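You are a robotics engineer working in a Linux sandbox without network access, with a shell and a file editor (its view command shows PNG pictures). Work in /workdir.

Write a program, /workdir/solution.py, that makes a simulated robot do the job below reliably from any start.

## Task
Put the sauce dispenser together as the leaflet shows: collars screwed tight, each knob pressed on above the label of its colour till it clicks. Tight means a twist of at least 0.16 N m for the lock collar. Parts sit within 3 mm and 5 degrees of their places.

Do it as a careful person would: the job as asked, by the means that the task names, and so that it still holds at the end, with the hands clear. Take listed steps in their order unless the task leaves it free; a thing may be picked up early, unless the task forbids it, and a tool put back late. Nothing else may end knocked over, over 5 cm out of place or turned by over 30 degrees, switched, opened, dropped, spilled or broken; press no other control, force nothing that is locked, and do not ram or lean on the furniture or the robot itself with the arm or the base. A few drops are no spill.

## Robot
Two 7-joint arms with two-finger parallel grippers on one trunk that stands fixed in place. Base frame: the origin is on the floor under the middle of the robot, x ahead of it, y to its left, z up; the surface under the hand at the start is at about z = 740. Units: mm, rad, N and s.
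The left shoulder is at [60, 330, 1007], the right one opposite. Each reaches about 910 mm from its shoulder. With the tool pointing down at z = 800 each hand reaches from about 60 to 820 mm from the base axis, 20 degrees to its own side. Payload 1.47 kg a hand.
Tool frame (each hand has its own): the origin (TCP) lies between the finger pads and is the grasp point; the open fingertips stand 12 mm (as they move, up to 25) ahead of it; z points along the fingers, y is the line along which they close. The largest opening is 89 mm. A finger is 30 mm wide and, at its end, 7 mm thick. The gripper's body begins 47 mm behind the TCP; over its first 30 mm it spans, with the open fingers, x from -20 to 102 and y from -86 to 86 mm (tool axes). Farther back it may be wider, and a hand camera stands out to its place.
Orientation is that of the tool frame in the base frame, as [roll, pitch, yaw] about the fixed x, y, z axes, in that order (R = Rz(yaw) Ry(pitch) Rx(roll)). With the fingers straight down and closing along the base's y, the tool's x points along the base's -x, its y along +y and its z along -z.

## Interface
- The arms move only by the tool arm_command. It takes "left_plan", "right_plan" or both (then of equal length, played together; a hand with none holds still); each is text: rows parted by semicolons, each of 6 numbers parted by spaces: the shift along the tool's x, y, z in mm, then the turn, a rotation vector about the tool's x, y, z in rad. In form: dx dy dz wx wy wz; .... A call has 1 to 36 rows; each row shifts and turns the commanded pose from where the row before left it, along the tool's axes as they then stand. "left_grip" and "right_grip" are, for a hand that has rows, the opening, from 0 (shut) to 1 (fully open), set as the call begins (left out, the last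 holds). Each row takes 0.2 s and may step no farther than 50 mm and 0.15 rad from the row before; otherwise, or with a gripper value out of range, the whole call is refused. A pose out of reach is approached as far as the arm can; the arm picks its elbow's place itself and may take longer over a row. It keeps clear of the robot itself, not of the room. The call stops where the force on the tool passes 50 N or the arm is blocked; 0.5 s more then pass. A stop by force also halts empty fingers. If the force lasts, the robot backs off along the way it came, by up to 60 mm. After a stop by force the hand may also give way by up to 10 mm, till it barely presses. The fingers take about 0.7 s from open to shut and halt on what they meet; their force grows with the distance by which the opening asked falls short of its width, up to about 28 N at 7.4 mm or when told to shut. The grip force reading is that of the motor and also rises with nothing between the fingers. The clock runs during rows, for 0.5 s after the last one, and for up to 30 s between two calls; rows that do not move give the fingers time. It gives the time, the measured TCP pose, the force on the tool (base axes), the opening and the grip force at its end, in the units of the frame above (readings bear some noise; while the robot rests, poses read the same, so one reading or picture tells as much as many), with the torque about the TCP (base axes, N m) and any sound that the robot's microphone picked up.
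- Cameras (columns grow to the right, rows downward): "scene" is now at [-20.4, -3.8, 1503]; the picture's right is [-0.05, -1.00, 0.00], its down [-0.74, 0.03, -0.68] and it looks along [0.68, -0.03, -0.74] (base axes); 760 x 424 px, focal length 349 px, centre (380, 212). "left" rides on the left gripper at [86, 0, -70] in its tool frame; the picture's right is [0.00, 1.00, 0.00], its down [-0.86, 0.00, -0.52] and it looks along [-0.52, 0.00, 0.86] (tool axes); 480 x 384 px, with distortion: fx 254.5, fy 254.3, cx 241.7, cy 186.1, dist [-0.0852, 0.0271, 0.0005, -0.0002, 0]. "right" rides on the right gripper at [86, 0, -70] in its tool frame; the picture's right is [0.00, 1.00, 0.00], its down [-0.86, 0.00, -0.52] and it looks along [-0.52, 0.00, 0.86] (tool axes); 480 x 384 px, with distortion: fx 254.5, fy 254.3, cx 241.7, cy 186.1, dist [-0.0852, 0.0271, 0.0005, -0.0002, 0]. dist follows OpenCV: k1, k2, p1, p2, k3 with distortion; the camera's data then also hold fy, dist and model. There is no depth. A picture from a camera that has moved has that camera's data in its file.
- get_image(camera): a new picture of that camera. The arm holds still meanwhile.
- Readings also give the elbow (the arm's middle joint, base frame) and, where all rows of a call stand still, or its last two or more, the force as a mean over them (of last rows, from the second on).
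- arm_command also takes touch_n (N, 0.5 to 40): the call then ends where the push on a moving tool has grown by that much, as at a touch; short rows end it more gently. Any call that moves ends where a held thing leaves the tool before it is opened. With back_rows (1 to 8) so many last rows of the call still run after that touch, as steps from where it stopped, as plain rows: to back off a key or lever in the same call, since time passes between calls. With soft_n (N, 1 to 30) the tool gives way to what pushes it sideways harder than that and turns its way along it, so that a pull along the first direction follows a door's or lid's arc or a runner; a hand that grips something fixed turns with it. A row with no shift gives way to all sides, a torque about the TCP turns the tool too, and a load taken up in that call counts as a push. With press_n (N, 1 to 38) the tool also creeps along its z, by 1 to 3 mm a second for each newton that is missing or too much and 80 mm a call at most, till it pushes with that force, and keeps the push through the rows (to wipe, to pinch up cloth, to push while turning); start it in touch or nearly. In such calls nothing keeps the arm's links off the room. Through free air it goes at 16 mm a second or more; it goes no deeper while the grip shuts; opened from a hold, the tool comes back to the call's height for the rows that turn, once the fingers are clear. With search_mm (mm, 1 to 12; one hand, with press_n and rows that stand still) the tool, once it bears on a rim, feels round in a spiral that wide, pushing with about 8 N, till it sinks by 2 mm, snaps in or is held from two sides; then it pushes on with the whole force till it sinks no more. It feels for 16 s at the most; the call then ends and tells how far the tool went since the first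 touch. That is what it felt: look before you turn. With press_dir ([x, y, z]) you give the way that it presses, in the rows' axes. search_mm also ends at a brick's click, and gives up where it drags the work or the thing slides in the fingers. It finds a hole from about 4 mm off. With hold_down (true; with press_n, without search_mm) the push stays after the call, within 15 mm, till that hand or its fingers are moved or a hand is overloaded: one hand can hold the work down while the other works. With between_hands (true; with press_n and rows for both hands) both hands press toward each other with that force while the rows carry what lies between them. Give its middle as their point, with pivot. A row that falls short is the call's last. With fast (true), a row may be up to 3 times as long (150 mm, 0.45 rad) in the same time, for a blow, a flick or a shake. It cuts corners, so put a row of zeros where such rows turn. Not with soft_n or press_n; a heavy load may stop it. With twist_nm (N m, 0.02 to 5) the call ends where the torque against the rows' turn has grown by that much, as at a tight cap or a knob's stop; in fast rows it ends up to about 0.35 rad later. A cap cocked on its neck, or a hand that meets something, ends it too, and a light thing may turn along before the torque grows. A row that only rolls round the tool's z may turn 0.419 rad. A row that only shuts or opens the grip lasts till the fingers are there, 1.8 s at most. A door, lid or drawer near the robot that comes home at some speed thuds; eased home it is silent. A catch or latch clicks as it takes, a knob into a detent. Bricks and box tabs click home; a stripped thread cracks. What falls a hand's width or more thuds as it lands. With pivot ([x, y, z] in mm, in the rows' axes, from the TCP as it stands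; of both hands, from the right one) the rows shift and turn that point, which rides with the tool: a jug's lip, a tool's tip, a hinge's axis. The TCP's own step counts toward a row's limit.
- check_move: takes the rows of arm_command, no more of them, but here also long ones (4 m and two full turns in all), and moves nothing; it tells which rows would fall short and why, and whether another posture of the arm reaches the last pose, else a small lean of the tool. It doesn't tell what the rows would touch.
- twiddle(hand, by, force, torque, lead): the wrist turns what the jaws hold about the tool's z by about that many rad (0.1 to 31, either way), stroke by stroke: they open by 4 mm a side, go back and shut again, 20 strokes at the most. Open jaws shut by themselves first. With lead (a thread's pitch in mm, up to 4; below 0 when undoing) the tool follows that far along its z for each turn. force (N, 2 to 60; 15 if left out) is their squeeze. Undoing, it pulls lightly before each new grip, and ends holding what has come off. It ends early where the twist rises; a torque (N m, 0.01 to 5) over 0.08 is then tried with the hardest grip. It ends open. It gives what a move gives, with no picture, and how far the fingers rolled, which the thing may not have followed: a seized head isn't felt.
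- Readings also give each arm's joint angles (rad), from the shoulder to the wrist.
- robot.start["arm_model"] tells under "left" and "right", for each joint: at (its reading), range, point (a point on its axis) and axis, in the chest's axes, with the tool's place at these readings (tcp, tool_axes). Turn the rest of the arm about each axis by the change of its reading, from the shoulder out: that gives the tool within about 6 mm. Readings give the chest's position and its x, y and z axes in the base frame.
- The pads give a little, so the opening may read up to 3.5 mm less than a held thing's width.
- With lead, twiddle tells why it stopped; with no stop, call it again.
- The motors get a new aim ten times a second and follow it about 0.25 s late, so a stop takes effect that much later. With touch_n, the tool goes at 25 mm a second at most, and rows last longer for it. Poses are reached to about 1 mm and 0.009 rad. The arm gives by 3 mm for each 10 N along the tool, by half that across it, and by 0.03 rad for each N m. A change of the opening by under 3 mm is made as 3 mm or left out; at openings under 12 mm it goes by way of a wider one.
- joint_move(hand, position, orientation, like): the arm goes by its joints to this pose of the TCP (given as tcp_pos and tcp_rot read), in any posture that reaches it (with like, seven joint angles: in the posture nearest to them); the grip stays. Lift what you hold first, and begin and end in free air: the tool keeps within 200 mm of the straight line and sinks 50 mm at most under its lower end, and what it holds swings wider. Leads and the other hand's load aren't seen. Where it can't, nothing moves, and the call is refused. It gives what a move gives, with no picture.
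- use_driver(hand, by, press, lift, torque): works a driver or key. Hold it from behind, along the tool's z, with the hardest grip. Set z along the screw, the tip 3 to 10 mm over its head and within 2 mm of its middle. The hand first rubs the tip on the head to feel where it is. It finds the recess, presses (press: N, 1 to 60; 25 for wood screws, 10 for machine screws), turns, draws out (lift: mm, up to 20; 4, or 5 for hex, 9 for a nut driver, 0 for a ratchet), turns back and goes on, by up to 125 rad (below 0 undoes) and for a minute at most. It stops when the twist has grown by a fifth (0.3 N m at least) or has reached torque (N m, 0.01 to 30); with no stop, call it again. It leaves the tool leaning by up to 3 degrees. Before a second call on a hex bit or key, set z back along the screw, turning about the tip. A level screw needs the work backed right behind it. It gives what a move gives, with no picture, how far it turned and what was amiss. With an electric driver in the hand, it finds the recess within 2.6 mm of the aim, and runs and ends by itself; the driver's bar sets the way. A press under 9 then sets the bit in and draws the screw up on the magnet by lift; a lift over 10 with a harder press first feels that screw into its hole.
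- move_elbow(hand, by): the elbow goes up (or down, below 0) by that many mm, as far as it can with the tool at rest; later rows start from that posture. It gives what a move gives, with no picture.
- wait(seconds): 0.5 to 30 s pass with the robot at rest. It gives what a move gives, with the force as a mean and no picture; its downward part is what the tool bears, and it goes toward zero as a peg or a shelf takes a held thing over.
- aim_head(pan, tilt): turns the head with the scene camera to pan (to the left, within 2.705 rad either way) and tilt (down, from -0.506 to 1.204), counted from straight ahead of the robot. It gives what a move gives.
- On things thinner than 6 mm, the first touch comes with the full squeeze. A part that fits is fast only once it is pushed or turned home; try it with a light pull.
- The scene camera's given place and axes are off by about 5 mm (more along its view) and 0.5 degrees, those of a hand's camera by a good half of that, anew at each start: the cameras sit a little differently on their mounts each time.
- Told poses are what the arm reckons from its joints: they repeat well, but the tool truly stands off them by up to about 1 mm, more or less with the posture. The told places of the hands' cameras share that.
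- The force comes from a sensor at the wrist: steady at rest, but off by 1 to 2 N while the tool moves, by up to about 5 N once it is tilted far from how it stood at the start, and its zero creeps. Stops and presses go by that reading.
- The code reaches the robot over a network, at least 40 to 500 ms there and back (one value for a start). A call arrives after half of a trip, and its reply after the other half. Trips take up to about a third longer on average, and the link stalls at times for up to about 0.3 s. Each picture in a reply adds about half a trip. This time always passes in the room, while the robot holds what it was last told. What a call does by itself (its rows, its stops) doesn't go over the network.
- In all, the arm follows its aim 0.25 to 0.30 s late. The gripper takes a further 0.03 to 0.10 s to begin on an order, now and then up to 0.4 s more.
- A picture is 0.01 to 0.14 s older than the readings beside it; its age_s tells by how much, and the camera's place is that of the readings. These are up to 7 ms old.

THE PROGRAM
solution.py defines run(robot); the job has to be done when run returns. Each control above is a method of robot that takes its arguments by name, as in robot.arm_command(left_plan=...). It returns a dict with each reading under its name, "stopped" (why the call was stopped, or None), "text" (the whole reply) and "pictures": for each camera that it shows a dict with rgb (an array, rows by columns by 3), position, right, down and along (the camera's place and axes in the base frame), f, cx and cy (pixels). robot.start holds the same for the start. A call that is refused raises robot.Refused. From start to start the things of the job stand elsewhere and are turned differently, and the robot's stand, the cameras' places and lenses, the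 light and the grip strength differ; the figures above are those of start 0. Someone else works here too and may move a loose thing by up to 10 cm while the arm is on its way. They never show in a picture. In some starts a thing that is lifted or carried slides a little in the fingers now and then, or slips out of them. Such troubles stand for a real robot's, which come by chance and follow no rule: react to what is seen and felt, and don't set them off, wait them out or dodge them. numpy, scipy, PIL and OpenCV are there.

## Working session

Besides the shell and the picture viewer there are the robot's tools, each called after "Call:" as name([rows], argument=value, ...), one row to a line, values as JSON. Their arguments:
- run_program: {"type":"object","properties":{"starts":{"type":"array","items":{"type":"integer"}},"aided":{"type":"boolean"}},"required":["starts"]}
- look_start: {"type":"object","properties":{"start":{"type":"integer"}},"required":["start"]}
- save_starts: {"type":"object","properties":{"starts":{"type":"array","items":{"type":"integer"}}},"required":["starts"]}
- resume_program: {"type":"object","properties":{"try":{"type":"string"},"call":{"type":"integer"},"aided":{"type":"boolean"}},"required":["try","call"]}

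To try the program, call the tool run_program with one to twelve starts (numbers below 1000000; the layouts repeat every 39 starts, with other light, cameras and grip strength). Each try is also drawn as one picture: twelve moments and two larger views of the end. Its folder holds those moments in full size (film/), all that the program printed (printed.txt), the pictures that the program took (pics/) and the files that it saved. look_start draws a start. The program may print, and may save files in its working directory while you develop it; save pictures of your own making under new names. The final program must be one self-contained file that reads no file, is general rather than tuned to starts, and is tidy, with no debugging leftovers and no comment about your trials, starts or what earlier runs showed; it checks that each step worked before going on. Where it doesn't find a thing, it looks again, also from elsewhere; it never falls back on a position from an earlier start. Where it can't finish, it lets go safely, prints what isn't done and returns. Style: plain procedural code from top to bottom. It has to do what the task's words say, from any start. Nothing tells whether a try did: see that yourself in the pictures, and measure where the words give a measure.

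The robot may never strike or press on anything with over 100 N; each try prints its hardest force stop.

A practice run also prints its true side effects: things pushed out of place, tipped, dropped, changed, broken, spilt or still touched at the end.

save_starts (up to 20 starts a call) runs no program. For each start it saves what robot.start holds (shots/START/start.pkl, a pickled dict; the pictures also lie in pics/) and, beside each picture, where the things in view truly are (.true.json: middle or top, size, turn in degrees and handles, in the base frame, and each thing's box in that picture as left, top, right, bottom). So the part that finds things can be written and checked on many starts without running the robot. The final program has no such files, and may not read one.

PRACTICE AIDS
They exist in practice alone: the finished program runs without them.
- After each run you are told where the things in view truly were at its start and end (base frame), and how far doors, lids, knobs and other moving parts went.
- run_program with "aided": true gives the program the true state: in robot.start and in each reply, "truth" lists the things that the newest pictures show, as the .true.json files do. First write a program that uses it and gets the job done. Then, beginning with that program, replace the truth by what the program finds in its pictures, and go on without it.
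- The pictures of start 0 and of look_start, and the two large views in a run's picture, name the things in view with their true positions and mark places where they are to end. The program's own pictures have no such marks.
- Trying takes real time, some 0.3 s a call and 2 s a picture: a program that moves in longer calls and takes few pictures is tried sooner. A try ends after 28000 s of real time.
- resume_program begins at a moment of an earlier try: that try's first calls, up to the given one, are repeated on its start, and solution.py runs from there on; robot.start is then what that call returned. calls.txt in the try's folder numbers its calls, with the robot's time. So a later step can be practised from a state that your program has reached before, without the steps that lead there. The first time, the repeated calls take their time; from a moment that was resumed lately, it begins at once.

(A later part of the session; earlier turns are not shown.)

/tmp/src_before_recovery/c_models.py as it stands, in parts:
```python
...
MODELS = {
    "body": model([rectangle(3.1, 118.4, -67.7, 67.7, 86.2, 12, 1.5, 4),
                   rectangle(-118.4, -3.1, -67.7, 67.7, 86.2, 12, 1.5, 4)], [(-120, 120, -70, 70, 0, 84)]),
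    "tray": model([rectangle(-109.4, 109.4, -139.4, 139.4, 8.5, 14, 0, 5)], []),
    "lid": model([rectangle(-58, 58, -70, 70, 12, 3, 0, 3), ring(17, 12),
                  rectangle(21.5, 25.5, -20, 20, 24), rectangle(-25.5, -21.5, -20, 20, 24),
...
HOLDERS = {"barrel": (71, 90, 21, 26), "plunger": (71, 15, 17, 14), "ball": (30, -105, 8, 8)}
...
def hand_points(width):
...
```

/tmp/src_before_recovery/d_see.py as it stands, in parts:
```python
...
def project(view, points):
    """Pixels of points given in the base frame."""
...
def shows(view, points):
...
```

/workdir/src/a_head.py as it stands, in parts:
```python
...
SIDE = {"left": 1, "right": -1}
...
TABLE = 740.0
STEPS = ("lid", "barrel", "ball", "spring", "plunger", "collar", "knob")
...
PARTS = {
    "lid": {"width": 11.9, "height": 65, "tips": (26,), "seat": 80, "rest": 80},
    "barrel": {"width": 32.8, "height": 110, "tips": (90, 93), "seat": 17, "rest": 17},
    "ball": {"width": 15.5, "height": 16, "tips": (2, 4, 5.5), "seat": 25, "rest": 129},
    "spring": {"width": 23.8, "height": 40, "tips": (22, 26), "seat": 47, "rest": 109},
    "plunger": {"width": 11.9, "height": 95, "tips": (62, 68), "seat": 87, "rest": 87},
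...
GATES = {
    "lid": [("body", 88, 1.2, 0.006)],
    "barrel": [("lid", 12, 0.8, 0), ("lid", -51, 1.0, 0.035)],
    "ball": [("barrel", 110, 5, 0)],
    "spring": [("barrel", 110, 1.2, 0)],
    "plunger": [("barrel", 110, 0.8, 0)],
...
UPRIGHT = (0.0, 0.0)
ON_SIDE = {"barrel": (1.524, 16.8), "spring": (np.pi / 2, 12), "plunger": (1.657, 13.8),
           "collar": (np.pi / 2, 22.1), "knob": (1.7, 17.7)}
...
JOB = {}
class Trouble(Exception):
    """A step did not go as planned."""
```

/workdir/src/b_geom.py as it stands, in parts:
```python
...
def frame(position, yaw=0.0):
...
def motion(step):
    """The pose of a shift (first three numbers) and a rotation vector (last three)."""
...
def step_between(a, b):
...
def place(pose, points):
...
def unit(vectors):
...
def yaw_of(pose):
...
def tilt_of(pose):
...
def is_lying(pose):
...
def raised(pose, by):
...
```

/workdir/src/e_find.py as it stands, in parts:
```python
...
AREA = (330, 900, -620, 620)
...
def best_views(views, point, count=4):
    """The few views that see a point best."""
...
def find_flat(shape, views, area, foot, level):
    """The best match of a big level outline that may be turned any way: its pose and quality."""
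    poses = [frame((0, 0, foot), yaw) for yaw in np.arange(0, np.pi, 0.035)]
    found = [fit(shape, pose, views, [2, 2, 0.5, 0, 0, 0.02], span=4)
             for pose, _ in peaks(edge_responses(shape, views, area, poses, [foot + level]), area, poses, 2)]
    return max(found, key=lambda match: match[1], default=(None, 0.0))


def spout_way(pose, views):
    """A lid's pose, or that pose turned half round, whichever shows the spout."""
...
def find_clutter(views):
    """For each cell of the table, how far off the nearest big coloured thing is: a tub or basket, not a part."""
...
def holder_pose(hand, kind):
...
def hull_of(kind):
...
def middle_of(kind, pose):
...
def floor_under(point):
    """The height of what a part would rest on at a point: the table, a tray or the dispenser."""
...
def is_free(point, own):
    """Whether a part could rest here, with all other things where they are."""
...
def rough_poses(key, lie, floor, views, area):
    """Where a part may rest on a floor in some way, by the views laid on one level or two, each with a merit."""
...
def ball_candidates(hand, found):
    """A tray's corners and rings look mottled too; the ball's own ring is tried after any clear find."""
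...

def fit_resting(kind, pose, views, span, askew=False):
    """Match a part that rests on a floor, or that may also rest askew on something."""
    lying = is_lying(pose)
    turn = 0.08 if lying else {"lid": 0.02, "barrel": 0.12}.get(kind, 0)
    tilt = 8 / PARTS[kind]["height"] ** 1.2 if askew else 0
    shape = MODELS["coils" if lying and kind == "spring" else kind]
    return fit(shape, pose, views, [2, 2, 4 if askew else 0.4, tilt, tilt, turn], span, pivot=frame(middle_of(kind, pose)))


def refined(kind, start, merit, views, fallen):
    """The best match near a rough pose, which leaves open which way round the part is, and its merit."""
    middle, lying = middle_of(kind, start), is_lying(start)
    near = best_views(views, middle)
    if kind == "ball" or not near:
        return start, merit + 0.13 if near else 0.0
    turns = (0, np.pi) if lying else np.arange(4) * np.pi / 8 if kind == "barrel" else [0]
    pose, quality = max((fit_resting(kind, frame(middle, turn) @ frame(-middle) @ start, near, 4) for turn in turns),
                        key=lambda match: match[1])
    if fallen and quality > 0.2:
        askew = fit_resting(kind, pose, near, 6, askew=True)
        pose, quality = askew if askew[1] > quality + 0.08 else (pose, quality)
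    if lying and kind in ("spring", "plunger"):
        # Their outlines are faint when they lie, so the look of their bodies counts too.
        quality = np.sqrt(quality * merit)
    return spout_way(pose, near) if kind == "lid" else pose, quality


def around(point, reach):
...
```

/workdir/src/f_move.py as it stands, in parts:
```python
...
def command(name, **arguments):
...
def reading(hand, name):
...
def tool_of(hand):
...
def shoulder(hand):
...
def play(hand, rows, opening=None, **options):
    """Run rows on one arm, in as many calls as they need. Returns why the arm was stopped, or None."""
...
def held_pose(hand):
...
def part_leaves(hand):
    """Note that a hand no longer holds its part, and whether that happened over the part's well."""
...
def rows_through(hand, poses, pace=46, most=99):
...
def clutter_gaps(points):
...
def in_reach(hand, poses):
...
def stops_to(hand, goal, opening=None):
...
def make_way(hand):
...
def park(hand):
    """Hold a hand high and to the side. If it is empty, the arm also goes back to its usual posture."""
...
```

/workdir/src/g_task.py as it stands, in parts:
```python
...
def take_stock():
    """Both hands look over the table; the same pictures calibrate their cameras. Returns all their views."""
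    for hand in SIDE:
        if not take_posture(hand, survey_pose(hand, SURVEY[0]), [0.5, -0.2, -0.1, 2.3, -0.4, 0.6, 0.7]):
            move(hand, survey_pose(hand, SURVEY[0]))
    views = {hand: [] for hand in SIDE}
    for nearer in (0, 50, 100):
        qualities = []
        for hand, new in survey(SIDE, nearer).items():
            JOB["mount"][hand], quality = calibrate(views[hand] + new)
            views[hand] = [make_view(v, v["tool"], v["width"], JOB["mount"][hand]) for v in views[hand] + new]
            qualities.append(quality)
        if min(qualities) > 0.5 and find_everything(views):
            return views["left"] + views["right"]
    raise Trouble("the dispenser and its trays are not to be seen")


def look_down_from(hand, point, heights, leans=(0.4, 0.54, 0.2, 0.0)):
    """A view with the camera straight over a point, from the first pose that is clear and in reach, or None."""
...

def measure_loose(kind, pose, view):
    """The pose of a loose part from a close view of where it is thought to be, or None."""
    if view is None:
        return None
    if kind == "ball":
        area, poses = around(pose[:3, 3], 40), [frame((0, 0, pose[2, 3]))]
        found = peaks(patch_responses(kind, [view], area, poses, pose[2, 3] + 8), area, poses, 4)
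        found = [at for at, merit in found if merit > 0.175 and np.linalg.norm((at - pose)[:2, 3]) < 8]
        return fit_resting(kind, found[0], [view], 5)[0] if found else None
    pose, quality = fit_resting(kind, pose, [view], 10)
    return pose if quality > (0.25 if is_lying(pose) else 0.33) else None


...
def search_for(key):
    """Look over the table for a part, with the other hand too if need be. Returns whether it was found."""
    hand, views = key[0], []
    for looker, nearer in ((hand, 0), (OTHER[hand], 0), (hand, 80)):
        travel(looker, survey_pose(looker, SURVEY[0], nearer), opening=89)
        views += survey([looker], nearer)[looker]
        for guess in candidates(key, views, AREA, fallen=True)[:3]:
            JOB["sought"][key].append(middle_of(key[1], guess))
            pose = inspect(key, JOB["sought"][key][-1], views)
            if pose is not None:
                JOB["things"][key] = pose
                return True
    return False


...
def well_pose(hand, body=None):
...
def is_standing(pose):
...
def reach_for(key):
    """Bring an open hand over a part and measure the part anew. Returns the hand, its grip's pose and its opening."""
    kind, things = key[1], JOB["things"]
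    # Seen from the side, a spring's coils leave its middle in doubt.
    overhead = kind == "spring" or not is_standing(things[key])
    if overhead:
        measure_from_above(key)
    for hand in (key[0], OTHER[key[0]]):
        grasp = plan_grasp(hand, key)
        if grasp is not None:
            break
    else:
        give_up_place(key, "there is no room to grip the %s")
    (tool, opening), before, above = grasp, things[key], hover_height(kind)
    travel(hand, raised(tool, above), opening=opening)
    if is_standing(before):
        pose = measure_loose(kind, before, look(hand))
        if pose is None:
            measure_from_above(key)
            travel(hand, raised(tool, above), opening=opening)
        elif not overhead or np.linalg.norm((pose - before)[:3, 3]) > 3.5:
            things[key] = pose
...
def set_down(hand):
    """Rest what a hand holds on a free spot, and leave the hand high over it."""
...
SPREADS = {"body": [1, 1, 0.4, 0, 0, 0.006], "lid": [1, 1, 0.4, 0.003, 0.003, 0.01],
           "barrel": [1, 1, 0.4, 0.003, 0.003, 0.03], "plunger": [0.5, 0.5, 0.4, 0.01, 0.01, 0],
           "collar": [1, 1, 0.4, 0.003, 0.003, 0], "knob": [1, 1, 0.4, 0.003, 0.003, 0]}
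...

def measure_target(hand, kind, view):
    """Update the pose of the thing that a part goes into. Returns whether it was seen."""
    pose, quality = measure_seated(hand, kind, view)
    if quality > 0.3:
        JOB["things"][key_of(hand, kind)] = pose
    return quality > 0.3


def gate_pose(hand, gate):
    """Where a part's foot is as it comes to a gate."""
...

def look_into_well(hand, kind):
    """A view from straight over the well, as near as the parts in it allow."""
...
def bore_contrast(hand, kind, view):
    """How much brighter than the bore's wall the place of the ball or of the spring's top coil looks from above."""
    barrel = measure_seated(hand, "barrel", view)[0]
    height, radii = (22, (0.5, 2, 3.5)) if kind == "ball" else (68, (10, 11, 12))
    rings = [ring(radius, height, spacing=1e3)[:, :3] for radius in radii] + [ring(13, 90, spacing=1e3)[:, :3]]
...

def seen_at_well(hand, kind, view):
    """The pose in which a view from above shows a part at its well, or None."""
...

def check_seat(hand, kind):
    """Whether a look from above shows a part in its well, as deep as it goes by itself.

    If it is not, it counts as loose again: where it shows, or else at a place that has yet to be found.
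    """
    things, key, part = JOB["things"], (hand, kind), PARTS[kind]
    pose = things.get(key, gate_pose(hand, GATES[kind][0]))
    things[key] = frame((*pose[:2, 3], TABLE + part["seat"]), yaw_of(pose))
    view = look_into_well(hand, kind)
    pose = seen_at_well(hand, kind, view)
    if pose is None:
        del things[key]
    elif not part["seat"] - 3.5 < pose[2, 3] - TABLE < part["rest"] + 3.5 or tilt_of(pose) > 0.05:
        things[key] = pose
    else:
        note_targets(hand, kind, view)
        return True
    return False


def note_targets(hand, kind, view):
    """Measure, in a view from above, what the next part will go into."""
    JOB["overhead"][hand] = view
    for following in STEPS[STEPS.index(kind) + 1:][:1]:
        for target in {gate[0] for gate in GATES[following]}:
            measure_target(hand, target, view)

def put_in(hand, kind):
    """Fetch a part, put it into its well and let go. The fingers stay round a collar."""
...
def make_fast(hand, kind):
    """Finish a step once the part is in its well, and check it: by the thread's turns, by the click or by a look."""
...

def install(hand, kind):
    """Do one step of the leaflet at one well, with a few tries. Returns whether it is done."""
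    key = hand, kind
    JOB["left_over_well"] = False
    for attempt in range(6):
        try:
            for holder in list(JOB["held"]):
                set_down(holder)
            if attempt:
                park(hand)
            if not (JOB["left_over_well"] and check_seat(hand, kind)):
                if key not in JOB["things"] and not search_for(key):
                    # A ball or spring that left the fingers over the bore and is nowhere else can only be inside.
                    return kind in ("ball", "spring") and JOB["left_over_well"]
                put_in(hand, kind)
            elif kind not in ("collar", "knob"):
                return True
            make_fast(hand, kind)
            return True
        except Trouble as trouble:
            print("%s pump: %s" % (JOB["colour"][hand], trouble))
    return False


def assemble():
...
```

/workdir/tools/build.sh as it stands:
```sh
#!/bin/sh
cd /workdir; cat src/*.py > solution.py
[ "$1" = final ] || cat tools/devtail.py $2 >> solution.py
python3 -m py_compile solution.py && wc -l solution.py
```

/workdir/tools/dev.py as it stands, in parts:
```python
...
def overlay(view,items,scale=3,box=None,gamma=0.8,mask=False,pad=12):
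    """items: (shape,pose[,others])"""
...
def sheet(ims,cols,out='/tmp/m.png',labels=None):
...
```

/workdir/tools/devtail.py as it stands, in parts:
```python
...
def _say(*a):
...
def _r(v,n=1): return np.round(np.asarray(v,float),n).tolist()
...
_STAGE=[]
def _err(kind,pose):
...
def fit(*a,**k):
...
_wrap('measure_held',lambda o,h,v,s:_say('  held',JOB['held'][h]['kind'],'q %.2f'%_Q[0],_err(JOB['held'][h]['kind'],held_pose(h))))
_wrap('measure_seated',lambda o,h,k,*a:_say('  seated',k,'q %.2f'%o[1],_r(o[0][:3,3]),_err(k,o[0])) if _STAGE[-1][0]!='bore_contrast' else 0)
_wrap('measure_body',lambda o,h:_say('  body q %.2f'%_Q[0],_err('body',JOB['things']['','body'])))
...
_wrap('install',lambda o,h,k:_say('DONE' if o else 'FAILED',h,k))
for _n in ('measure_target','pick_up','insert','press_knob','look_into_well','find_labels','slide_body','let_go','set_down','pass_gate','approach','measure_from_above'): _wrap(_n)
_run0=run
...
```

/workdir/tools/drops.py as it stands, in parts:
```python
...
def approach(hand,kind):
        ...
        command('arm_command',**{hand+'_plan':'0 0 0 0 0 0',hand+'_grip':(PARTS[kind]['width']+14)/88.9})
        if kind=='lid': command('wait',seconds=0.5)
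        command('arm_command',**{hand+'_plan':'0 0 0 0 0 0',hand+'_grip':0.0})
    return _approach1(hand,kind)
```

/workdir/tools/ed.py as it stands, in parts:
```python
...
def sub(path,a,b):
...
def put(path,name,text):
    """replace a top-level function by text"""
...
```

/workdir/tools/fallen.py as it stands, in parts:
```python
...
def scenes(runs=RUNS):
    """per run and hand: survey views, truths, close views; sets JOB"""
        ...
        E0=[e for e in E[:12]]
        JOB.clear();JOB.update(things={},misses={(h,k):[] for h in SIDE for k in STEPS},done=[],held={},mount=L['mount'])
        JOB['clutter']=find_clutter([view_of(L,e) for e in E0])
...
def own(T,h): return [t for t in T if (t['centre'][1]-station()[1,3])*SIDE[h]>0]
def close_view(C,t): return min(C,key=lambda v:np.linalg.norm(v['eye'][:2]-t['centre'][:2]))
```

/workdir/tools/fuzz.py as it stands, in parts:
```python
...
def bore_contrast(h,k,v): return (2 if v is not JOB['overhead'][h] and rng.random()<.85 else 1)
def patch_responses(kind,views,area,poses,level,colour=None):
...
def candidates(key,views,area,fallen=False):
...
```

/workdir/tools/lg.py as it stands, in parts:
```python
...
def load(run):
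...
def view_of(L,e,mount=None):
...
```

```bash
cd /workdir; sed -i 's/misses={/sought={/' tools/fallen.py; cat > /tmp/t.py <<'E'
exec(open('/workdir/tools/fallen.py').read())
import sys
def contrast(kind,pose,view,colour):
    """cue inside vs ring just around, in one close view"""
    mid=middle_of(kind,pose);area=around(mid,70)
    lvl=mid[2]+(0 if is_lying(pose) else PARTS[kind]['height']/2-2)
    R=patch_responses(kind,[view],area,[frame(-mid*(1,1,0))@pose],lvl,colour)[0]
    return R[33:38,33:38].max()
for run,h,V,T,C in scenes():
    for t in own(T,h):
        k=KIND[t['name']]
        if k=='ball' or not C: continue
        JOB['colour']={h:'red' if 'red' in t['name'] else 'yellow'}
        v=close_view(C,t)
        if np.linalg.norm(v['eye'][:2]-t['centre'][:2])>25: continue
        c=[p for p in candidates((h,k),V+[v],around(np.array(t['centre']),110),True) if np.linalg.norm(middle_of(k,p)[:2]-t['centre'][:2])<25]
        if not c: print(run,h,k,t.get('tilt'),'none');continue
        p,q=fit_resting(k,c[0],[v],10)
        print(run,h,k,t.get('tilt'),'tilt %.0f q %.2f contrast %.2f'%(np.degrees(tilt_of(p)),q,contrast(k,p,v,JOB['colour'][h])),flush=True)
L,E=load('024_start7')
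for e in E:
    if e['n'] in(866,876,887,897) or 757<e['n']<762 or 811<e['n']<816:
        v=view_of(L,e);p=e['things'].get(('right','collar'))
        if p is not None and np.linalg.norm(v['eye'][:2]-middle_of('collar',p)[:2])<25: print('false',e['n'],fit_resting('collar',p,[v],10)[1],contrast('collar',p,v,None))
E
timeout 560 python3 /tmp/t.py | sort -k3,3 -s
```

```text
false 760 0.25566675364479025 0.27073434
false 814 0.3459413697894625 0.17492197
false 897 0.3549316179499643 0.24931237
false 887 0.37625047651872273 0.18810484
false 876 0.39823836701098275 0.24509127
false 866 0.4043995997395993 0.23818815
019_start2 left barrel 87 tilt 87 q 0.71 contrast -0.27
019_start2 right barrel 87 tilt 87 q 0.70 contrast -0.35
020_start9 left barrel 84 tilt 85 q 0.71 contrast -0.38
020_start9 right barrel 87 tilt 87 q 0.75 contrast -0.35
020_start11 left barrel 87 tilt 87 q 0.72 contrast -0.16
020_start11 right barrel 0 tilt 0 q 0.87 contrast 0.16
020_start13 left barrel 87 tilt 87 q 0.71 contrast -0.35
020_start13 right barrel 0 tilt 0 q 0.82 contrast 0.25
020_start16 left barrel 87 tilt 87 q 0.66 contrast -0.28
020_start16 right barrel 87 tilt 87 q 0.74 contrast -0.29
020_start20 left barrel 87 tilt 87 q 0.71 contrast -0.25
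020_start20 right barrel 87 tilt 87 q 0.70 contrast -0.17
019_start2 left collar 180 tilt 0 q 0.55 contrast 0.56
019_start2 right collar 180 tilt 0 q 0.56 contrast 0.46
020_start9 left collar 166 tilt 13 q 0.48 contrast 0.55
020_start9 right collar 180 tilt 0 q 0.55 contrast 0.34
020_start11 left collar 19 none
020_start11 right collar 180 tilt 0 q 0.49 contrast 0.41
020_start13 left collar 90 tilt 90 q 0.70 contrast 0.71
020_start13 right collar 0 tilt 0 q 0.59 contrast 0.20
020_start16 right collar 180 tilt 0 q 0.68 contrast 0.55
020_start16 right collar 161 tilt 0 q 0.47 contrast 0.54
020_start20 left collar 0 tilt 0 q 0.62 contrast 0.52
020_start20 right collar 16 tilt 17 q 0.60 contrast 0.53
019_start2 left knob 0 tilt 0 q 0.90 contrast 0.45
019_start2 right knob 0 tilt 0 q 0.94 contrast 0.39
020_start9 left knob 0 tilt 0 q 0.95 contrast 0.46
020_start9 right knob 0 tilt 0 q 0.96 contrast 0.39
020_start11 left knob 180 tilt 1 q 0.83 contrast 0.45
020_start11 right knob 0 tilt 0 q 0.94 contrast 0.40
020_start13 left knob 0 tilt 0 q 0.91 contrast 0.48
020_start13 left knob 0 tilt 0 q 0.92 contrast 0.31
020_start16 left knob 157 tilt 21 q 0.82 contrast 0.48
020_start16 right knob 180 tilt 2 q 0.92 contrast 0.32
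020_start20 left knob 0 tilt 0 q 0.95 contrast 0.48
020_start20 right knob 0 tilt 0 q 0.93 contrast 0.34
019_start2 left plunger 95 tilt 95 q 0.37 contrast 0.38
019_start2 right plunger 95 tilt 95 q 0.38 contrast 0.45
020_start9 left plunger 95 tilt 95 q 0.36 contrast 0.70
020_start9 right plunger 95 tilt 95 q 0.38 contrast 0.67
020_start11 left plunger 95 tilt 95 q 0.32 contrast 0.41
020_start11 right plunger 95 none
020_start13 left plunger 95 tilt 95 q 0.42 contrast 0.73
020_start13 right plunger 0 tilt 0 q 0.57 contrast nan
020_start16 left plunger 95 tilt 95 q 0.45 contrast 0.48
020_start16 right plunger 95 tilt 95 q 0.51 contrast 0.85
020_start20 left plunger 95 tilt 95 q 0.27 contrast 0.42
020_start20 right plunger 95 tilt 95 q 0.37 contrast 0.75
019_start2 left spring 90 tilt 90 q 0.41 contrast 0.46
019_start2 right spring 90 tilt 90 q 0.36 contrast 0.52
020_start9 left spring 90 none
020_start9 right spring 90 tilt 90 q 0.40 contrast 0.50
020_start11 left spring 90 tilt 90 q 0.45 contrast 0.67
020_start11 right spring 90 tilt 90 q 0.43 contrast 0.74
020_start13 left spring 90 tilt 90 q 0.38 contrast 0.66
020_start13 right spring 0 tilt 0 q 0.80 contrast 0.23
020_start16 left spring 0 tilt 0 q 0.75 contrast 0.53
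020_start16 right spring 90 tilt 90 q 0.48 contrast 0.63
020_start20 left spring 0 tilt 0 q 0.69 contrast 0.36
020_start20 right spring 80 tilt 90 q 0.43 contrast 0.58solution:478: RuntimeWarning: invalid value encountered in divide
```

```bash
cd /workdir; grep -n -B6 -A12 "plunger is not seen" runs/024_start13/log.txt | cut -c1-140; for k in lid barrel plunger; do echo $k; cat runs/02[24]_*/log.txt | grep -B6 "check_seat .* $k True" | awk -v k=$k '$3=="seated" && $4==k {printf "%s ", $6} $3=="check_seat" {printf "| "}'; echo; done
```

```text
lid
0.82 0.82 0.82 0.82 | 0.76 0.76 0.76 0.76 | 0.83 0.83 0.70 0.83 | 0.81 0.81 0.81 0.81 | 0.80 0.80 0.80 0.80 | 0.79 0.79 0.79 0.78 | 0.80 0.80 0.80 0.80 | 0.79 0.79 0.68 0.79 | 0.79 0.79 0.79 0.78 | 0.75 0.75 0.75 0.74 | 0.79 0.79 0.79 0.80 | 0.80 0.80 0.80 0.80 | 0.81 0.81 0.67 0.81 | 0.82 0.82 0.72 0.81 | 0.84 0.84 0.83 0.84 | 0.81 0.81 0.81 0.81 | 0.81 0.81 0.81 0.80 | 0.81 0.81 0.81 0.81 | 0.83 0.83 0.82 0.82 | 0.82 0.82 0.82 0.81 | 
barrel
0.81 0.82 0.81 0.81 | 0.75 0.76 0.75 0.75 | 0.77 0.77 0.53 0.76 | 0.79 0.79 0.79 0.79 | 0.74 0.74 0.74 0.74 | 0.40 0.38 0.38 0.37 | 0.73 0.73 0.73 0.72 | 0.45 0.45 0.42 0.42 | 0.69 0.69 0.53 0.69 | 0.69 0.69 0.55 0.68 | 0.40 0.40 0.37 0.38 | 0.77 0.77 0.77 0.76 | 0.78 0.78 0.75 0.77 | 0.75 0.75 0.53 0.73 | 0.78 0.78 0.78 0.78 | 0.75 0.74 0.74 0.74 | 0.78 0.78 0.77 0.77 | 0.77 0.77 0.77 0.76 | 0.75 0.75 0.56 0.75 | 
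plunger
0.97 0.95 0.40 0.96 | 0.96 0.68 0.94 0.96 | 0.97 0.68 0.95 0.94 | 0.96 0.69 0.92 0.96 | 0.96 0.96 0.68 0.85 | 0.95 0.69 0.90 0.90 | 0.97 0.67 0.83 0.96 | 0.61 0.52 0.65 0.68 | 0.59 0.45 0.50 0.60 | 0.96 0.94 0.91 0.94 | 0.96 0.95 0.92 0.92 | 0.96 0.70 0.92 0.96 | 
```

```bash
cd /workdir; grep -n -B9 -A7 "plunger False" runs/024_start13/log.txt | cut -c1-140
```

```text
142- 422.3 #305   feel free z 830.7 F [-0.1, 0.4, 0.2] T [-0.07, -0.01, 0.01] w 28.3
143- 428.4 #308 DROP left plunger 0.97 [524.4, -50.1, 890.0]
144- 431.7 #313   held plunger q 0.55 err [0.9, 0.4, 7.9] yaw 0.0 tilt 3.1/0
145- 431.7 #313   seated barrel q 0.64 [516.9, -57.1, 756.7] err [0.0, 0.7, -0.3] yaw -0.3 tilt 0.2/0
146- 436.7 #317   feel free foot [517.2, -57.7, 859.9] F [-0.1, 0.4, 0.2] T [-0.07, -0.01, 0.01] w 11.5
147- 439.1 #318   feel touched foot [517.8, -58.3, 835.3] F [-0.3, 0.6, 0.7] T [-0.07, -0.04, 0.0] w 11.5
148- 444.0 #323   seated plunger q 0.58 [517.5, -58.0, 833.8] err [1.7, -1.3, 7.3] yaw 0.0 tilt 1.4/0
149- 444.0 #323   seated plunger q 0.24 [517.8, -58.2, 833.7] err [2.7, -1.8, 7.2] yaw 0.0 tilt 0.5/0
150- 444.0 #323   seated plunger q 0.32 [517.7, -58.1, 841.1] err [2.3, -1.4, 14.6] yaw 0.0 tilt 0.9/0
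151: 444.0 #323   check_seat left plunger False
152- 452.1 #328   seated plunger q 0.62 [517.3, -57.8, 833.8] err [1.8, -1.0, 7.3] yaw 0.0 tilt 1.1/0
153- 452.1 #328   seated plunger q 0.69 [517.3, -57.8, 835.3] err [1.8, -1.0, 8.8] yaw 0.0 tilt 1.1/0
154- 452.1 #328   seated plunger q 0.46 [517.5, -57.8, 844.0] err [2.2, -1.2, 17.5] yaw 0.0 tilt 0.8/0
155: 452.1 #328   check_seat left plunger False
156- 452.1 #329 GRASP left ('left', 'plunger') [516.39, -56.35, 922.13, -0.7, 0.02, -0.01] tw -0.00 open 29
157- 454.4 #332   loose plunger q 0.42 [520.3, -60.1, 882.7] err [5.3, -4.1, 8.7] yaw 0.0 tilt 1.1/0
158- 458.2 #334   feel free z 921.8 F [-0.6, 0.6, 0.3] T [-0.09, -0.08, 0.0] w 28.3
159- 462.1 #339   held plunger q 0.28 err [2.7, -1.8, 4.4] yaw 0.0 tilt 3.5/1
160- 462.1 #339   seated barrel q 0.66 [515.3, -55.8, 756.7] err [-0.5, 0.2, -0.3] yaw 0.4 tilt 0.2/0
161- 468.1 #344   feel free foot [515.1, -55.9, 859.8] F [0.2, 0.4, -1.0] T [-0.12, -0.11, 0.01] w 11.5
162- 470.5 #345   feel touched foot [515.6, -55.7, 832.0] F [0.1, 0.3, 0.7] T [-0.07, -0.02, 0.0] w 11.5
```

```bash
cd /workdir; cat > /tmp/e.py <<'E'
exec(open('/workdir/tools/ed.py').read())
sub(E,'''    for hand in SIDE:
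        for kind, (_, _, radius, _) in HOLDERS.items():
            if kind != own[1] and np.linalg.norm(point[:2] - holder_pose(hand, kind)[:2, 3]) < radius + 3:
                return False
''','''    for hand in SIDE:
        for kind in {"barrel", "plunger"} - {own[1]}:
            if np.linalg.norm(point[:2] - holder_pose(hand, kind)[:2, 3]) < HOLDERS[kind][2] + 3:
                return False
''')
put(E,'fit_resting','''
def fit_resting(kind, pose, views, span, askew=False):
    """Match a part that rests on a floor, or that may also rest askew on something."""
    lying = is_lying(pose)
    turn = 0.08 if lying else {"lid": 0.02, "barrel": 0.12}.get(kind, 0)
    tilt = 8 / PARTS[kind]["height"] ** 1.2 if askew else 0
    shape, pivot = MODELS["coils" if lying and kind == "spring" else kind], frame(middle_of(kind, pose))
    return fit(shape, pose, views, [2, 2, 4 if askew else 0.4, tilt, tilt, turn], span, pivot=pivot)


def flange_turns(kind, pose):
    """A pose and, for a barrel, those with its square flange turned in the other ways."""
    return [pose @ frame((0, 0, 0), turn) for turn in np.arange(4 if kind == "barrel" else 1) * np.pi / 8]


def best_of(matches):
    return max(matches, key=lambda match: match[1], default=(None, 0.0))
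''')
sub(E,"    return max(found, key=lambda match: match[1], default=(None, 0.0))\n\n\ndef spout_way","    return best_of(found)\n\n\ndef spout_way")
sub(E,'''    turns = (0, np.pi) if lying else np.arange(4) * np.pi / 8 if kind == "barrel" else [0]
    pose, quality = max((fit_resting(kind, frame(middle, turn) @ frame(-middle) @ start, near, 4) for turn in turns),
                        key=lambda match: match[1])
''','''    starts = [start, frame(middle, np.pi) @ frame(-middle) @ start] if lying else flange_turns(kind, start)
    pose, quality = best_of(fit_resting(kind, start, near, 4) for start in starts)
''')
put(E,'candidates','''
def wedged(kind, mouth, views):
    """The best match of a barrel or plunger that has fallen on a round opening and sticks in it aslant."""
    near, spread = best_views(views, mouth + (0, 0, 40), 3), [3, 3, 4, 0.08, 0.08, 0.1 * (kind == "barrel")]
    starts = [frame(mouth, way) @ motion([0, 0, 0, 0, tilt, 0])
              for tilt in (0.25, 0.5, 0.75) for way in np.arange(int(24 * tilt)) * np.pi / 12 / tilt]
    pose, _ = best_of(fit(MODELS[kind], start, near, spread, span=10) for start in starts)
    return best_of(fit(MODELS[kind], start, near, spread) for start in flange_turns(kind, pose))


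def candidates(key, views, area, fallen=False):
    """The likely poses of a loose part, best first. Places where it was sought before come later."""
    hand, kind = key
    floors, found = [TABLE + 2, floor_under(JOB["things"]["", "body"][:3, 3])], []
    for floor in floors if fallen else floors[:1]:
        for lie in (UPRIGHT, ON_SIDE[kind]) if fallen and kind in ON_SIDE else [UPRIGHT]:
            rough = rough_poses(key, lie, floor, views, area)[:{"lid": 2, "ball": 60}.get(kind, 7)]
            found += [refined(kind, pose, merit, views, fallen) for pose, merit in rough]
    found = ball_candidates(hand, found) if kind == "ball" else found
    found = [(pose, merit) for pose, merit in found if merit > 0.33 and is_free(middle_of(kind, pose), key)]
    if fallen and kind in ("barrel", "plunger"):
        mouths = place(holder_pose(hand, kind), (0, 0, HOLDERS[kind][3])), gate_pose(hand, GATES[kind][0])[:3, 3]
        found += [match for match in (wedged(kind, mouth, views) for mouth in mouths) if match[1] > 0.42]
    ranked = []
    for pose, merit in found:
        misses = sum(np.linalg.norm((middle_of(kind, pose) - spot)[:2]) < 10 for spot in JOB["sought"][key])
        ranked.append((merit * 0.6 ** misses, pose))
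    return [pose for _, pose in sorted(ranked, key=lambda match: -match[0])]
''')
sub(G,'''    return pose if quality > (0.25 if is_lying(pose) else 0.33) else None
''','''    needed = {"spring": 0.25, "plunger": 0.25}.get(kind, 0.5) if is_lying(pose) else 0.33
    return pose if quality > needed else None
''')
E
python3 /tmp/e.py; cat > /tmp/t.py <<'E'
exec(open('/workdir/tools/lg.py').read())
import time
def prep(run,n0,n1,hand=None):
    L,E=load(run);S=[e for e in E if n0<=e['n']<=n1]
    JOB.clear();JOB.update(things=dict(S[0]['things']),sought={(h,k):[] for h in SIDE for k in STEPS},done=[(h,'lid') for h in SIDE],held={},mount=L['mount'],colour={'left':'red','right':'yellow'})
    JOB['clutter']=find_clutter([view_of(L,e) for e in E[:12]])
    return L,E,[view_of(L,e) for e in S]
L,E,V=prep('024_start24',191,201)
t=time.time();mouth=gate_pose('left',GATES['barrel'][0])[:3,3];p,q=wedged('barrel',mouth,V);print(q,middle_of('barrel',p),np.degrees(tilt_of(p)),time.time()-t)
ims=[overlay(v,[(MODELS['barrel'],p)],2,200) for v in best_views(V,mouth+(0,0,40),3)]
for k in('barrel','plunger'):
  for h in SIDE:
    m=place(holder_pose(h,k),(0,0,HOLDERS[k][3]));p,q=wedged(k,m,V);print('holder',h,k,q,np.degrees(tilt_of(p)))
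p,q=wedged('plunger',gate_pose('right',GATES['plunger'][0])[:3,3],V);print('plunger in right barrel',q)
t=time.time();print([middle_of('barrel',p) for p in candidates(('left','barrel'),V,AREA,True)],time.time()-t)
sheet(ims,3)
E
python3 /tmp/t.py
```

```text
0.3732755526151385 [622.08 105.09 877.31] 36.387757836471316 1.69266939163208
holder left barrel 0.24594278194006233 26.84978898071027
holder right barrel 0.5168209757081863 8.863471141627592
holder left plunger 0.3370980863428195 28.742537305023685
holder right plunger 0.4113934909891139 42.24693629893609
plunger in right barrel 0.5879302586828831
[] 11.208275079727173
```

View /tmp/m.png

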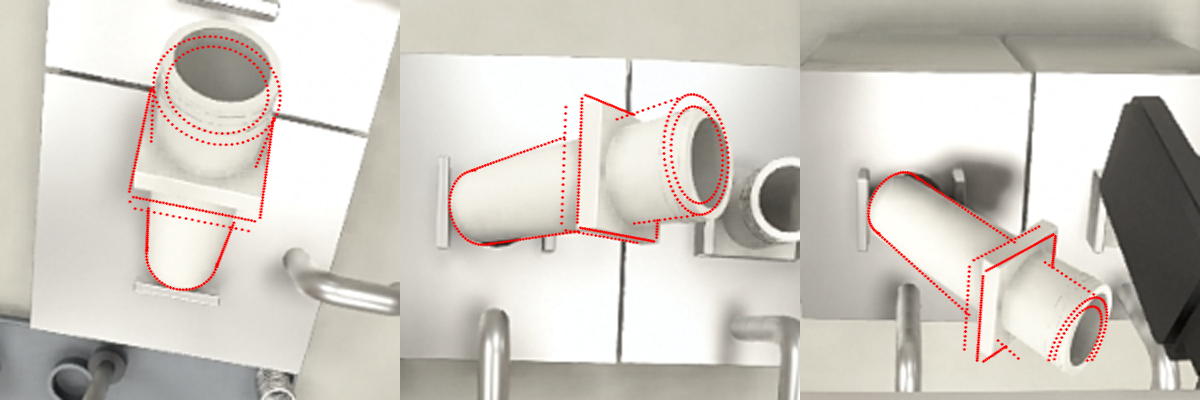

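```bash
cd /workdir; cat > /tmp/e.py <<'E'
exec(open('/workdir/tools/ed.py').read())
put(E,'wedged','''
def wedged(kind, mouth, views):
    """The best match of a barrel or plunger that has fallen on a round opening and sticks in it aslant."""
    shape, top = MODELS["stem" if kind == "plunger" else kind], mouth + (0, 0, PARTS[kind]["height"])
    near = best_views([view for view in views if shows(view, np.array([mouth, top])).all()], mouth, 3)
    if len(near) < 2:
        return None, 0.0
    spread = [3, 3, 4, 0.08, 0.08, 0.1 * (kind == "barrel")]
    found = [fit(shape, frame(mouth, way) @ motion([0, 0, 0, 0, tilt, 0]), near, spread, span=10)
             for tilt in (0.25, 0.5, 0.75) for way in np.arange(0, 2 * np.pi, 0.2 / tilt)]
    for count in (4, 2):
        found = [fit(shape, start, near, spread, span=10) for pose, _ in sorted(found, key=lambda m: -m[1])[:count]
                 for start in flange_turns(kind, pose)]
    pose, quality = best_of(found)
    return pose, quality * (np.linalg.norm(pose[:3, 3] - mouth) < 14)
''')
E
python3 /tmp/e.py; cat >> /tmp/t.py <<'E'
for run,a,b in (('024_start7',711,729),('024_start1',181,194),('024_start11',189,207),('024_start4',194,207),('024_start18',338,356)):
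    L,E,V=prep(run,a,b);out=[]
    for h in SIDE:
        for k in('barrel','plunger'):
            ms=[place(holder_pose(h,k),(0,0,HOLDERS[k][3]))]+([gate_pose(h,GATES[k][0])[:3,3]] if (h,GATES[k][0][0]) in JOB['things'] else [])
            for i,m in enumerate(ms):
                p,q=wedged(k,m,V)
                if p is not None: out.append('%s %s %s %.2f/%.0f'%(h[0],k[0],'HW'[i],q,np.degrees(tilt_of(p))))
    print(run,len(V),out,flush=True)
E
sed -i 's/print(.holder.,h,k,q,np.degrees(tilt_of(p)))/print("holder",h,k,q)/' /tmp/t.py; python3 /tmp/t.py
```

```text
0.6016639946747182 [622.17 102.34 873.39] 42.19309337508518 2.6002445220947266
holder left barrel 0.2498765500297822
holder right barrel 0.0
holder left plunger 0.0
holder right plunger 0.0
plunger in right barrel 0.0
[array([622.17, 102.34, 873.39])] 14.528862476348877
024_start7 6 ['l b W 0.23/27', 'l p W 0.30/29', 'r b H 0.21/28', 'r p H 0.14/41']
024_start1 6 ['l b H 0.25/10', 'l p H 0.18/32']
024_start11 6 ['l b H 0.28/25', 'l p H 0.26/45']
024_start4 6 ['r b H 0.28/27', 'r p H 0.21/14']
024_start18 6 ['l b W 0.25/24', 'l p W 0.41/49', 'r b H 0.23/7', 'r b W 0.22/13', 'r p H 0.21/44', 'r p W 0.32/43']
```

```bash
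cd /workdir; cat > /tmp/e.py <<'E'
exec(open('/workdir/tools/ed.py').read())
sub(E,'''    shape, top = MODELS["stem" if kind == "plunger" else kind], mouth + (0, 0, PARTS[kind]["height"])
    near = best_views([view for view in views if shows(view, np.array([mouth, top])).all()], mouth, 3)
''','''    shape, near = MODELS["stem" if kind == "plunger" else kind], best_views(views, mouth + (0, 0, 50), 3)
''')
sub(E,"match[1] > 0.42]","match[1] > 0.45]")
E
python3 /tmp/e.py; python3 /tmp/t.py
```

```text
0.6028235745715667 [621.97 102.89 874.39] 42.7615944533064 3.758615255355835
holder left barrel 0.2498765500297822
holder right barrel 0.0
holder left plunger 0.0
holder right plunger 0.44879741942730556
plunger in right barrel 0.0
[array([621.97, 102.89, 874.39])] 15.422897100448608
024_start7 6 ['l b W 0.22/38', 'l p W 0.30/29', 'r b H 0.26/33', 'r p H 0.14/41']
024_start1 6 ['l b H 0.27/11', 'l p H 0.18/32']
024_start11 6 ['l b H 0.28/23', 'l p H 0.26/45']
024_start4 6 ['r b H 0.27/26', 'r b W 0.30/43', 'r p H 0.21/14', 'r p W 0.25/45']
024_start18 6 ['l b W 0.21/15', 'l p H 0.15/39', 'l p W 0.41/49', 'r b H 0.23/7', 'r b W 0.22/22', 'r p H 0.21/44', 'r p W 0.25/41']
```

```bash
cd /workdir; python3 - <<'E'
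exec(open('/tmp/t.py').read().split("L,E,V=prep")[0])
for run,a,b in (('024_start1',181,194),('024_start11',189,207)):
    L,E,V=prep(run,a,b);m=gate_pose('left',GATES['barrel'][0])[:3,3];print(m)
    for v in V: print(v['eye'],project(v,m[None]),project(v,m[None]+(0,0,50)),shows(v,m[None]+(0,0,50)))
E
```

```text
[580.78   5.85 832.  ]
[ 571.    131.14 1070.52] [[372.97 151.9 ]] [[406.11 149.53]] [ True]
[ 540.09  392.34 1070.42] [[650.29 119.62]] [[862.86  92.7 ]] [False]
[ 740.38  391.66 1071.07] [[620.57 323.82]] [[789.81 392.06]] [False]
[ 637.52  401.38 1069.48] [[248.35 369.16]] [[249.22 406.5 ]] [False]
[ 760.54  132.03 1069.84] [[359.96 320.01]] [[385.28 356.9 ]] [False]
[ 621.56   84.35 1069.69] [[311.94 -30.25]] [[333.66 -60.87]] [False]
[634.59  28.46 832.  ]
[ 571.45  130.05 1069.46] [[354.3   92.82]] [[383.05  75.1 ]] [ True]
[ 539.56  390.35 1068.69] [[635.07  61.4 ]] [[847.8    1.87]] [False]
[ 739.96  391.23 1068.49] [[603.61 272.37]] [[750.62 313.87]] [False]
[ 639.59  400.33 1069.84] [[282.28 353.9 ]] [[287.48 390.75]] [False]
[ 760.57  129.85 1068.64] [[344.27 276.55]] [[367.18 305.98]] [False]
[ 620.64   85.6  1069.65] [[237.61  -9.44]] [[236.16 -33.22]] [False]
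```

```bash
cd /workdir; cat > /tmp/e.py <<'E'
exec(open('/workdir/tools/ed.py').read())
put(F,'move','''
def move(hand, *poses, pace=46, opening=None, **options):
    """Move through some poses in free air. After a push the arm's aim may be a little off: that is made up for."""
    for goals in (poses, poses[-1:]):
        stopped = play(hand, rows_through(hand, goals, pace), opening, **options)
        if not stopped and np.linalg.norm(reading(hand, "wrist_force")) > 15:
            stopped = "it bears on something"
        miss = step_between(tool_of(hand), poses[-1])
        miss = max(np.linalg.norm(miss[:3]), 150 * np.linalg.norm(miss[3:]))
        if stopped or not 4 < miss < 35:
            break
    if stopped or miss > 10:
        raise Trouble("the arm did not get where it was sent: %s" % (stopped or "out of reach"))
''')
put(F,'travel','''
def follow(hand, stops, opening, pace):
    """Move through some stops. The clutter is only roughly known, so the way down beside it is felt out."""
    if clutter_gaps(place(stops[-1], hand_points(opening or reading(hand, "width")))).min() > 8:
        move(hand, *stops, pace=pace, opening=opening)
        return
    if stops[:-1]:
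        move(hand, *stops[:-1], pace=pace, opening=opening)
    move(hand, stops[-1], pace=12, opening=opening, touch_n=8)


def travel(hand, goal, opening=None, pace=46):
    """Go to a pose over everything that is in the way, with the other arm out of the way.

    The shoulder can wind itself up toward its stop as it goes; then the arm starts afresh from its parking posture.
    """
    make_way(hand)
    if in_reach(hand, stops_to(hand, goal, opening)):
        follow(hand, stops_to(hand, goal, opening), opening, pace)
        turn, lean = reading(hand, "joint angles")[:2]
        if hand in JOB["held"] or lean > 0 or abs(turn) < 2.0:
            return
    park(hand)
    if not in_reach(hand, stops_to(hand, goal, opening)):
        raise Trouble("the way is out of reach")
    follow(hand, stops_to(hand, goal, opening), opening, pace)
''')
sub(G,'''def measure_loose(kind, pose, view):''','''def look_at_well(hand, aside):
    """A view of a hand's well from over all that may stand there, some way toward the shoulder; or None."""
    centre = well_pose(hand)[:3, 3]
    point = centre + aside * unit((shoulder(hand) - centre) * (1, 1, 0))
    return look_down_from(hand, point, (1070, 1090), leans=(0.54, 0.4))


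def measure_loose(kind, pose, view):''')
sub(G,'''    hand, views = key[0], []
    for looker, nearer''','''    hand = key[0]
    views = [view for view in (look_at_well(hand, 0), look_at_well(hand, 75)) if view is not None]
    for looker, nearer''')
put(G,'measure_seated','''
def measure_seated(hand, kind, start, views, spread):
    """Match a thing at a hand's well to some views: its pose and the quality of the match.

    A view past a held part is backed by the last one from above, if the thing has not moved since.
    """
    shape = MODELS["stem" if kind == "plunger" else kind]
    others = [(MODELS[k]["solids"], JOB["things"][h, k]) for h, k in JOB["done"]
              if k in ("lid", "collar") and (h, k) != (hand, kind)]
    if hand in JOB["held"]:
        views = [dict(view, load=(hull_of(JOB["held"][hand]["kind"]), held_pose(hand))) for view in views]
    pose, quality = fit(shape, start, views, spread, span=8, others=others)
    if hand in JOB["held"] and np.linalg.norm((pose - start)[:2, 3]) < 1.5:
        pose, quality = fit(shape, start, views + [JOB["overhead"][hand]], spread, span=4, others=others)
    return pose, quality
''')
put(G,'measure_target','''
def measure_target(hand, kind, view):
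    """Update the pose of the thing that a part goes into. Returns whether it was seen."""
    key = "" if kind == "body" else hand, kind
    pose, quality = measure_seated(hand, kind, JOB["things"][key], [view], SPREADS[kind])
    if quality > 0.3:
        JOB["things"][key] = pose
    return quality > 0.3
''')
put(G,'key_of','')
sub(G,'''    barrel = measure_seated(hand, "barrel", view)[0]
''','''    barrel = measure_seated(hand, "barrel", JOB["things"][hand, "barrel"], [view], SPREADS["barrel"])[0]
''')
put(G,'seen_at_well','''
def seen_at_well(hand, kind, views, needed):
    """The pose in which some views show a part at its well, or None. The last view is the one from above."""
    seat = JOB["things"][hand, kind]
    if kind in ("ball", "spring"):
        gain = bore_contrast(hand, kind, views[-1]) / bore_contrast(hand, kind, JOB["overhead"][hand])
        return seat if gain > {"ball": 1.35, "spring": 1.1}[kind] else None
    found, spread = [], np.add(SPREADS[kind], (0.5, 0.5, 2, 0.015, 0.015, 0))
    for rise in (0, 6, 12):
        for start in flange_turns(kind, raised(seat, rise)) if rise else [seat]:
            pose, quality = measure_seated(hand, kind, start, views, spread)
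            found.append((pose, quality - 0.004 * rise))
    pose, quality = best_of(found)
    return pose if quality > needed else None
''')
put(G,'check_seat','''
def check_seat(hand, kind):
    """Whether a part shows in its well, as deep as it goes by itself.

    From above an empty hole may pass for it, so what stands out of the well is first looked at from the side.
    A part that is not in place counts as loose again: where it shows, or else at a place that has yet to be found.
    """
    things, key, part = JOB["things"], (hand, kind), PARTS[kind]
    pose = things.get(key, gate_pose(hand, GATES[kind][0]))
    things[key] = pose = frame((*pose[:2, 3], TABLE + part["seat"]), yaw_of(pose))
    views = [] if kind in ("ball", "spring") else [view for view in [look_at_well(hand, 75)] if view is not None]
    if views:
        pose = seen_at_well(hand, kind, views, 0.33)
    if pose is not None:
        views.append(look_into_well(hand, kind))
        pose = seen_at_well(hand, kind, views, 0.42)
    if pose is None:
        del things[key]
        return False
    things[key] = pose
    if part["seat"] - 3.5 < pose[2, 3] - TABLE < part["rest"] + 3.5 and tilt_of(pose) < MOST_TILT.get(kind, 0.05):
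        things[key] = frame((*pose[:2, 3], TABLE + part["seat"]), yaw_of(pose))
        note_targets(hand, kind, views[-1])
        return True
    return False
''')
sub(G,'''def look_into_well(''','''# How far a part may lean in its place, where it has more play than others.
MOST_TILT = {"plunger": 0.12, "collar": 0.1, "knob": 0.1}


def look_into_well(''')
put(G,'install','''
def install(hand, kind):
    """Do one step of the leaflet at one well, with a few tries. Returns whether it is done."""
    key = hand, kind
    JOB["left_over_well"] = False
    for attempt in range(7):
        try:
            for holder in list(JOB["held"]):
                set_down(holder)
            if attempt:
                park(hand)
            if not (JOB["left_over_well"] and check_seat(hand, kind)):
                if key not in JOB["things"] and not search_for(key):
                    break
                put_in(hand, kind)
            elif kind not in ("collar", "knob"):
                return True
            make_fast(hand, kind)
            return True
        except Trouble as trouble:
            print("%s pump: %s" % (JOB["colour"][hand], trouble))
    # A ball or spring that left the fingers over the bore and is nowhere else can only be inside.
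    return kind in ("ball", "spring") and JOB["left_over_well"] and not JOB["held"]
''')
sub('tools/drops.py',"""        command('arm_command',**{hand+'_plan':'0 0 0 0 0 0',hand+'_grip':0.0})
""","""        command('wait',seconds=0.5)
        raise Trouble("the %s slipped out of the fingers" % part_leaves(hand)[1])
""")
sub('tools/drops.py',"        if kind=='lid': command('wait',seconds=0.5)\n","")
E
python3 /tmp/e.py; grep -n "measure_seated\|key_of" src/*.py tools/devtail.py
```

```text
src/g_task.py:488:def measure_seated(hand, kind, start, views, spread):
src/g_task.py:507:    pose, quality = measure_seated(hand, kind, JOB["things"][key], [view], SPREADS[kind])
src/g_task.py:703:    barrel = measure_seated(hand, "barrel", JOB["things"][hand, "barrel"], [view], SPREADS["barrel"])[0]
src/g_task.py:719:            pose, quality = measure_seated(hand, kind, start, views, spread)
tools/devtail.py:60:_wrap('measure_seated',lambda o,h,k,*a:_say('  seated',k,'q %.2f'%o[1],_r(o[0][:3,3]),_err(k,o[0])) if _STAGE[-1][0]!='bore_contrast' else 0)
```

```bash
cd /workdir; cat > /tmp/e.py <<'E'
exec(open('/workdir/tools/ed.py').read())
sub(G,'''        del things[key]
        return False
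    things[key] = pose
    if part["seat"] - 3.5 < pose[2, 3] - TABLE < part["rest"] + 3.5 and tilt_of(pose) < MOST_TILT.get(kind, 0.05):
        things[key] = frame((*pose[:2, 3], TABLE + part["seat"]), yaw_of(pose))
        note_targets(hand, kind, views[-1])
        return True
    return False
''','''        del things[key]
    elif part["seat"] - 3.5 < pose[2, 3] - TABLE < part["rest"] + 3.5 and tilt_of(pose) < MOST_TILT.get(kind, 0.05):
        note_targets(hand, kind, views[-1])
        return True
    else:
        things[key] = pose
    return False
''')
sub(G,'''    travel(hand, raised(tool, above), opening=opening)
    if is_standing(before):''','''    try:
        travel(hand, raised(tool, above), opening=opening)
    except Trouble:
        JOB["failed_grips"][key].append(tool)
        raise
    if is_standing(before):''')
sub('tools/devtail.py',"if _STAGE[-1][0]!='bore_contrast' else 0)","if _STAGE[-1][0] not in('bore_contrast','seen_at_well') else _SQ.append(o[1]))\n_SQ=[]\ndef _seen(o,h,k,v,n):\n    if k not in('ball','spring'): _say('  seen',k,len(v),'q %.2f'%max(_SQ),*([_r(o[:3,3]),_err(k,o)] if o is not None else ['none']))\n    _SQ.clear()\n_wrap('seen_at_well',_seen)")
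sub('tools/devtail.py',"'look_into_well',","'look_into_well','look_at_well','make_fast',")
E
python3 /tmp/e.py; tools/build.sh dev tools/drops.py; (timeout 200 python3 tools/fuzz.py 0 100 > /tmp/f0.txt 2>&1 &) ; timeout 200 python3 tools/fuzz.py 100 100; cat /tmp/f0.txt
```

```text
2029 solution.py
100 14 438 9 []
101 14 424 6 []
102 14 423 10 []
103 14 352 6 []
0 14 466 11 []
1 14 373 5 []
2 14 495 13 []
```

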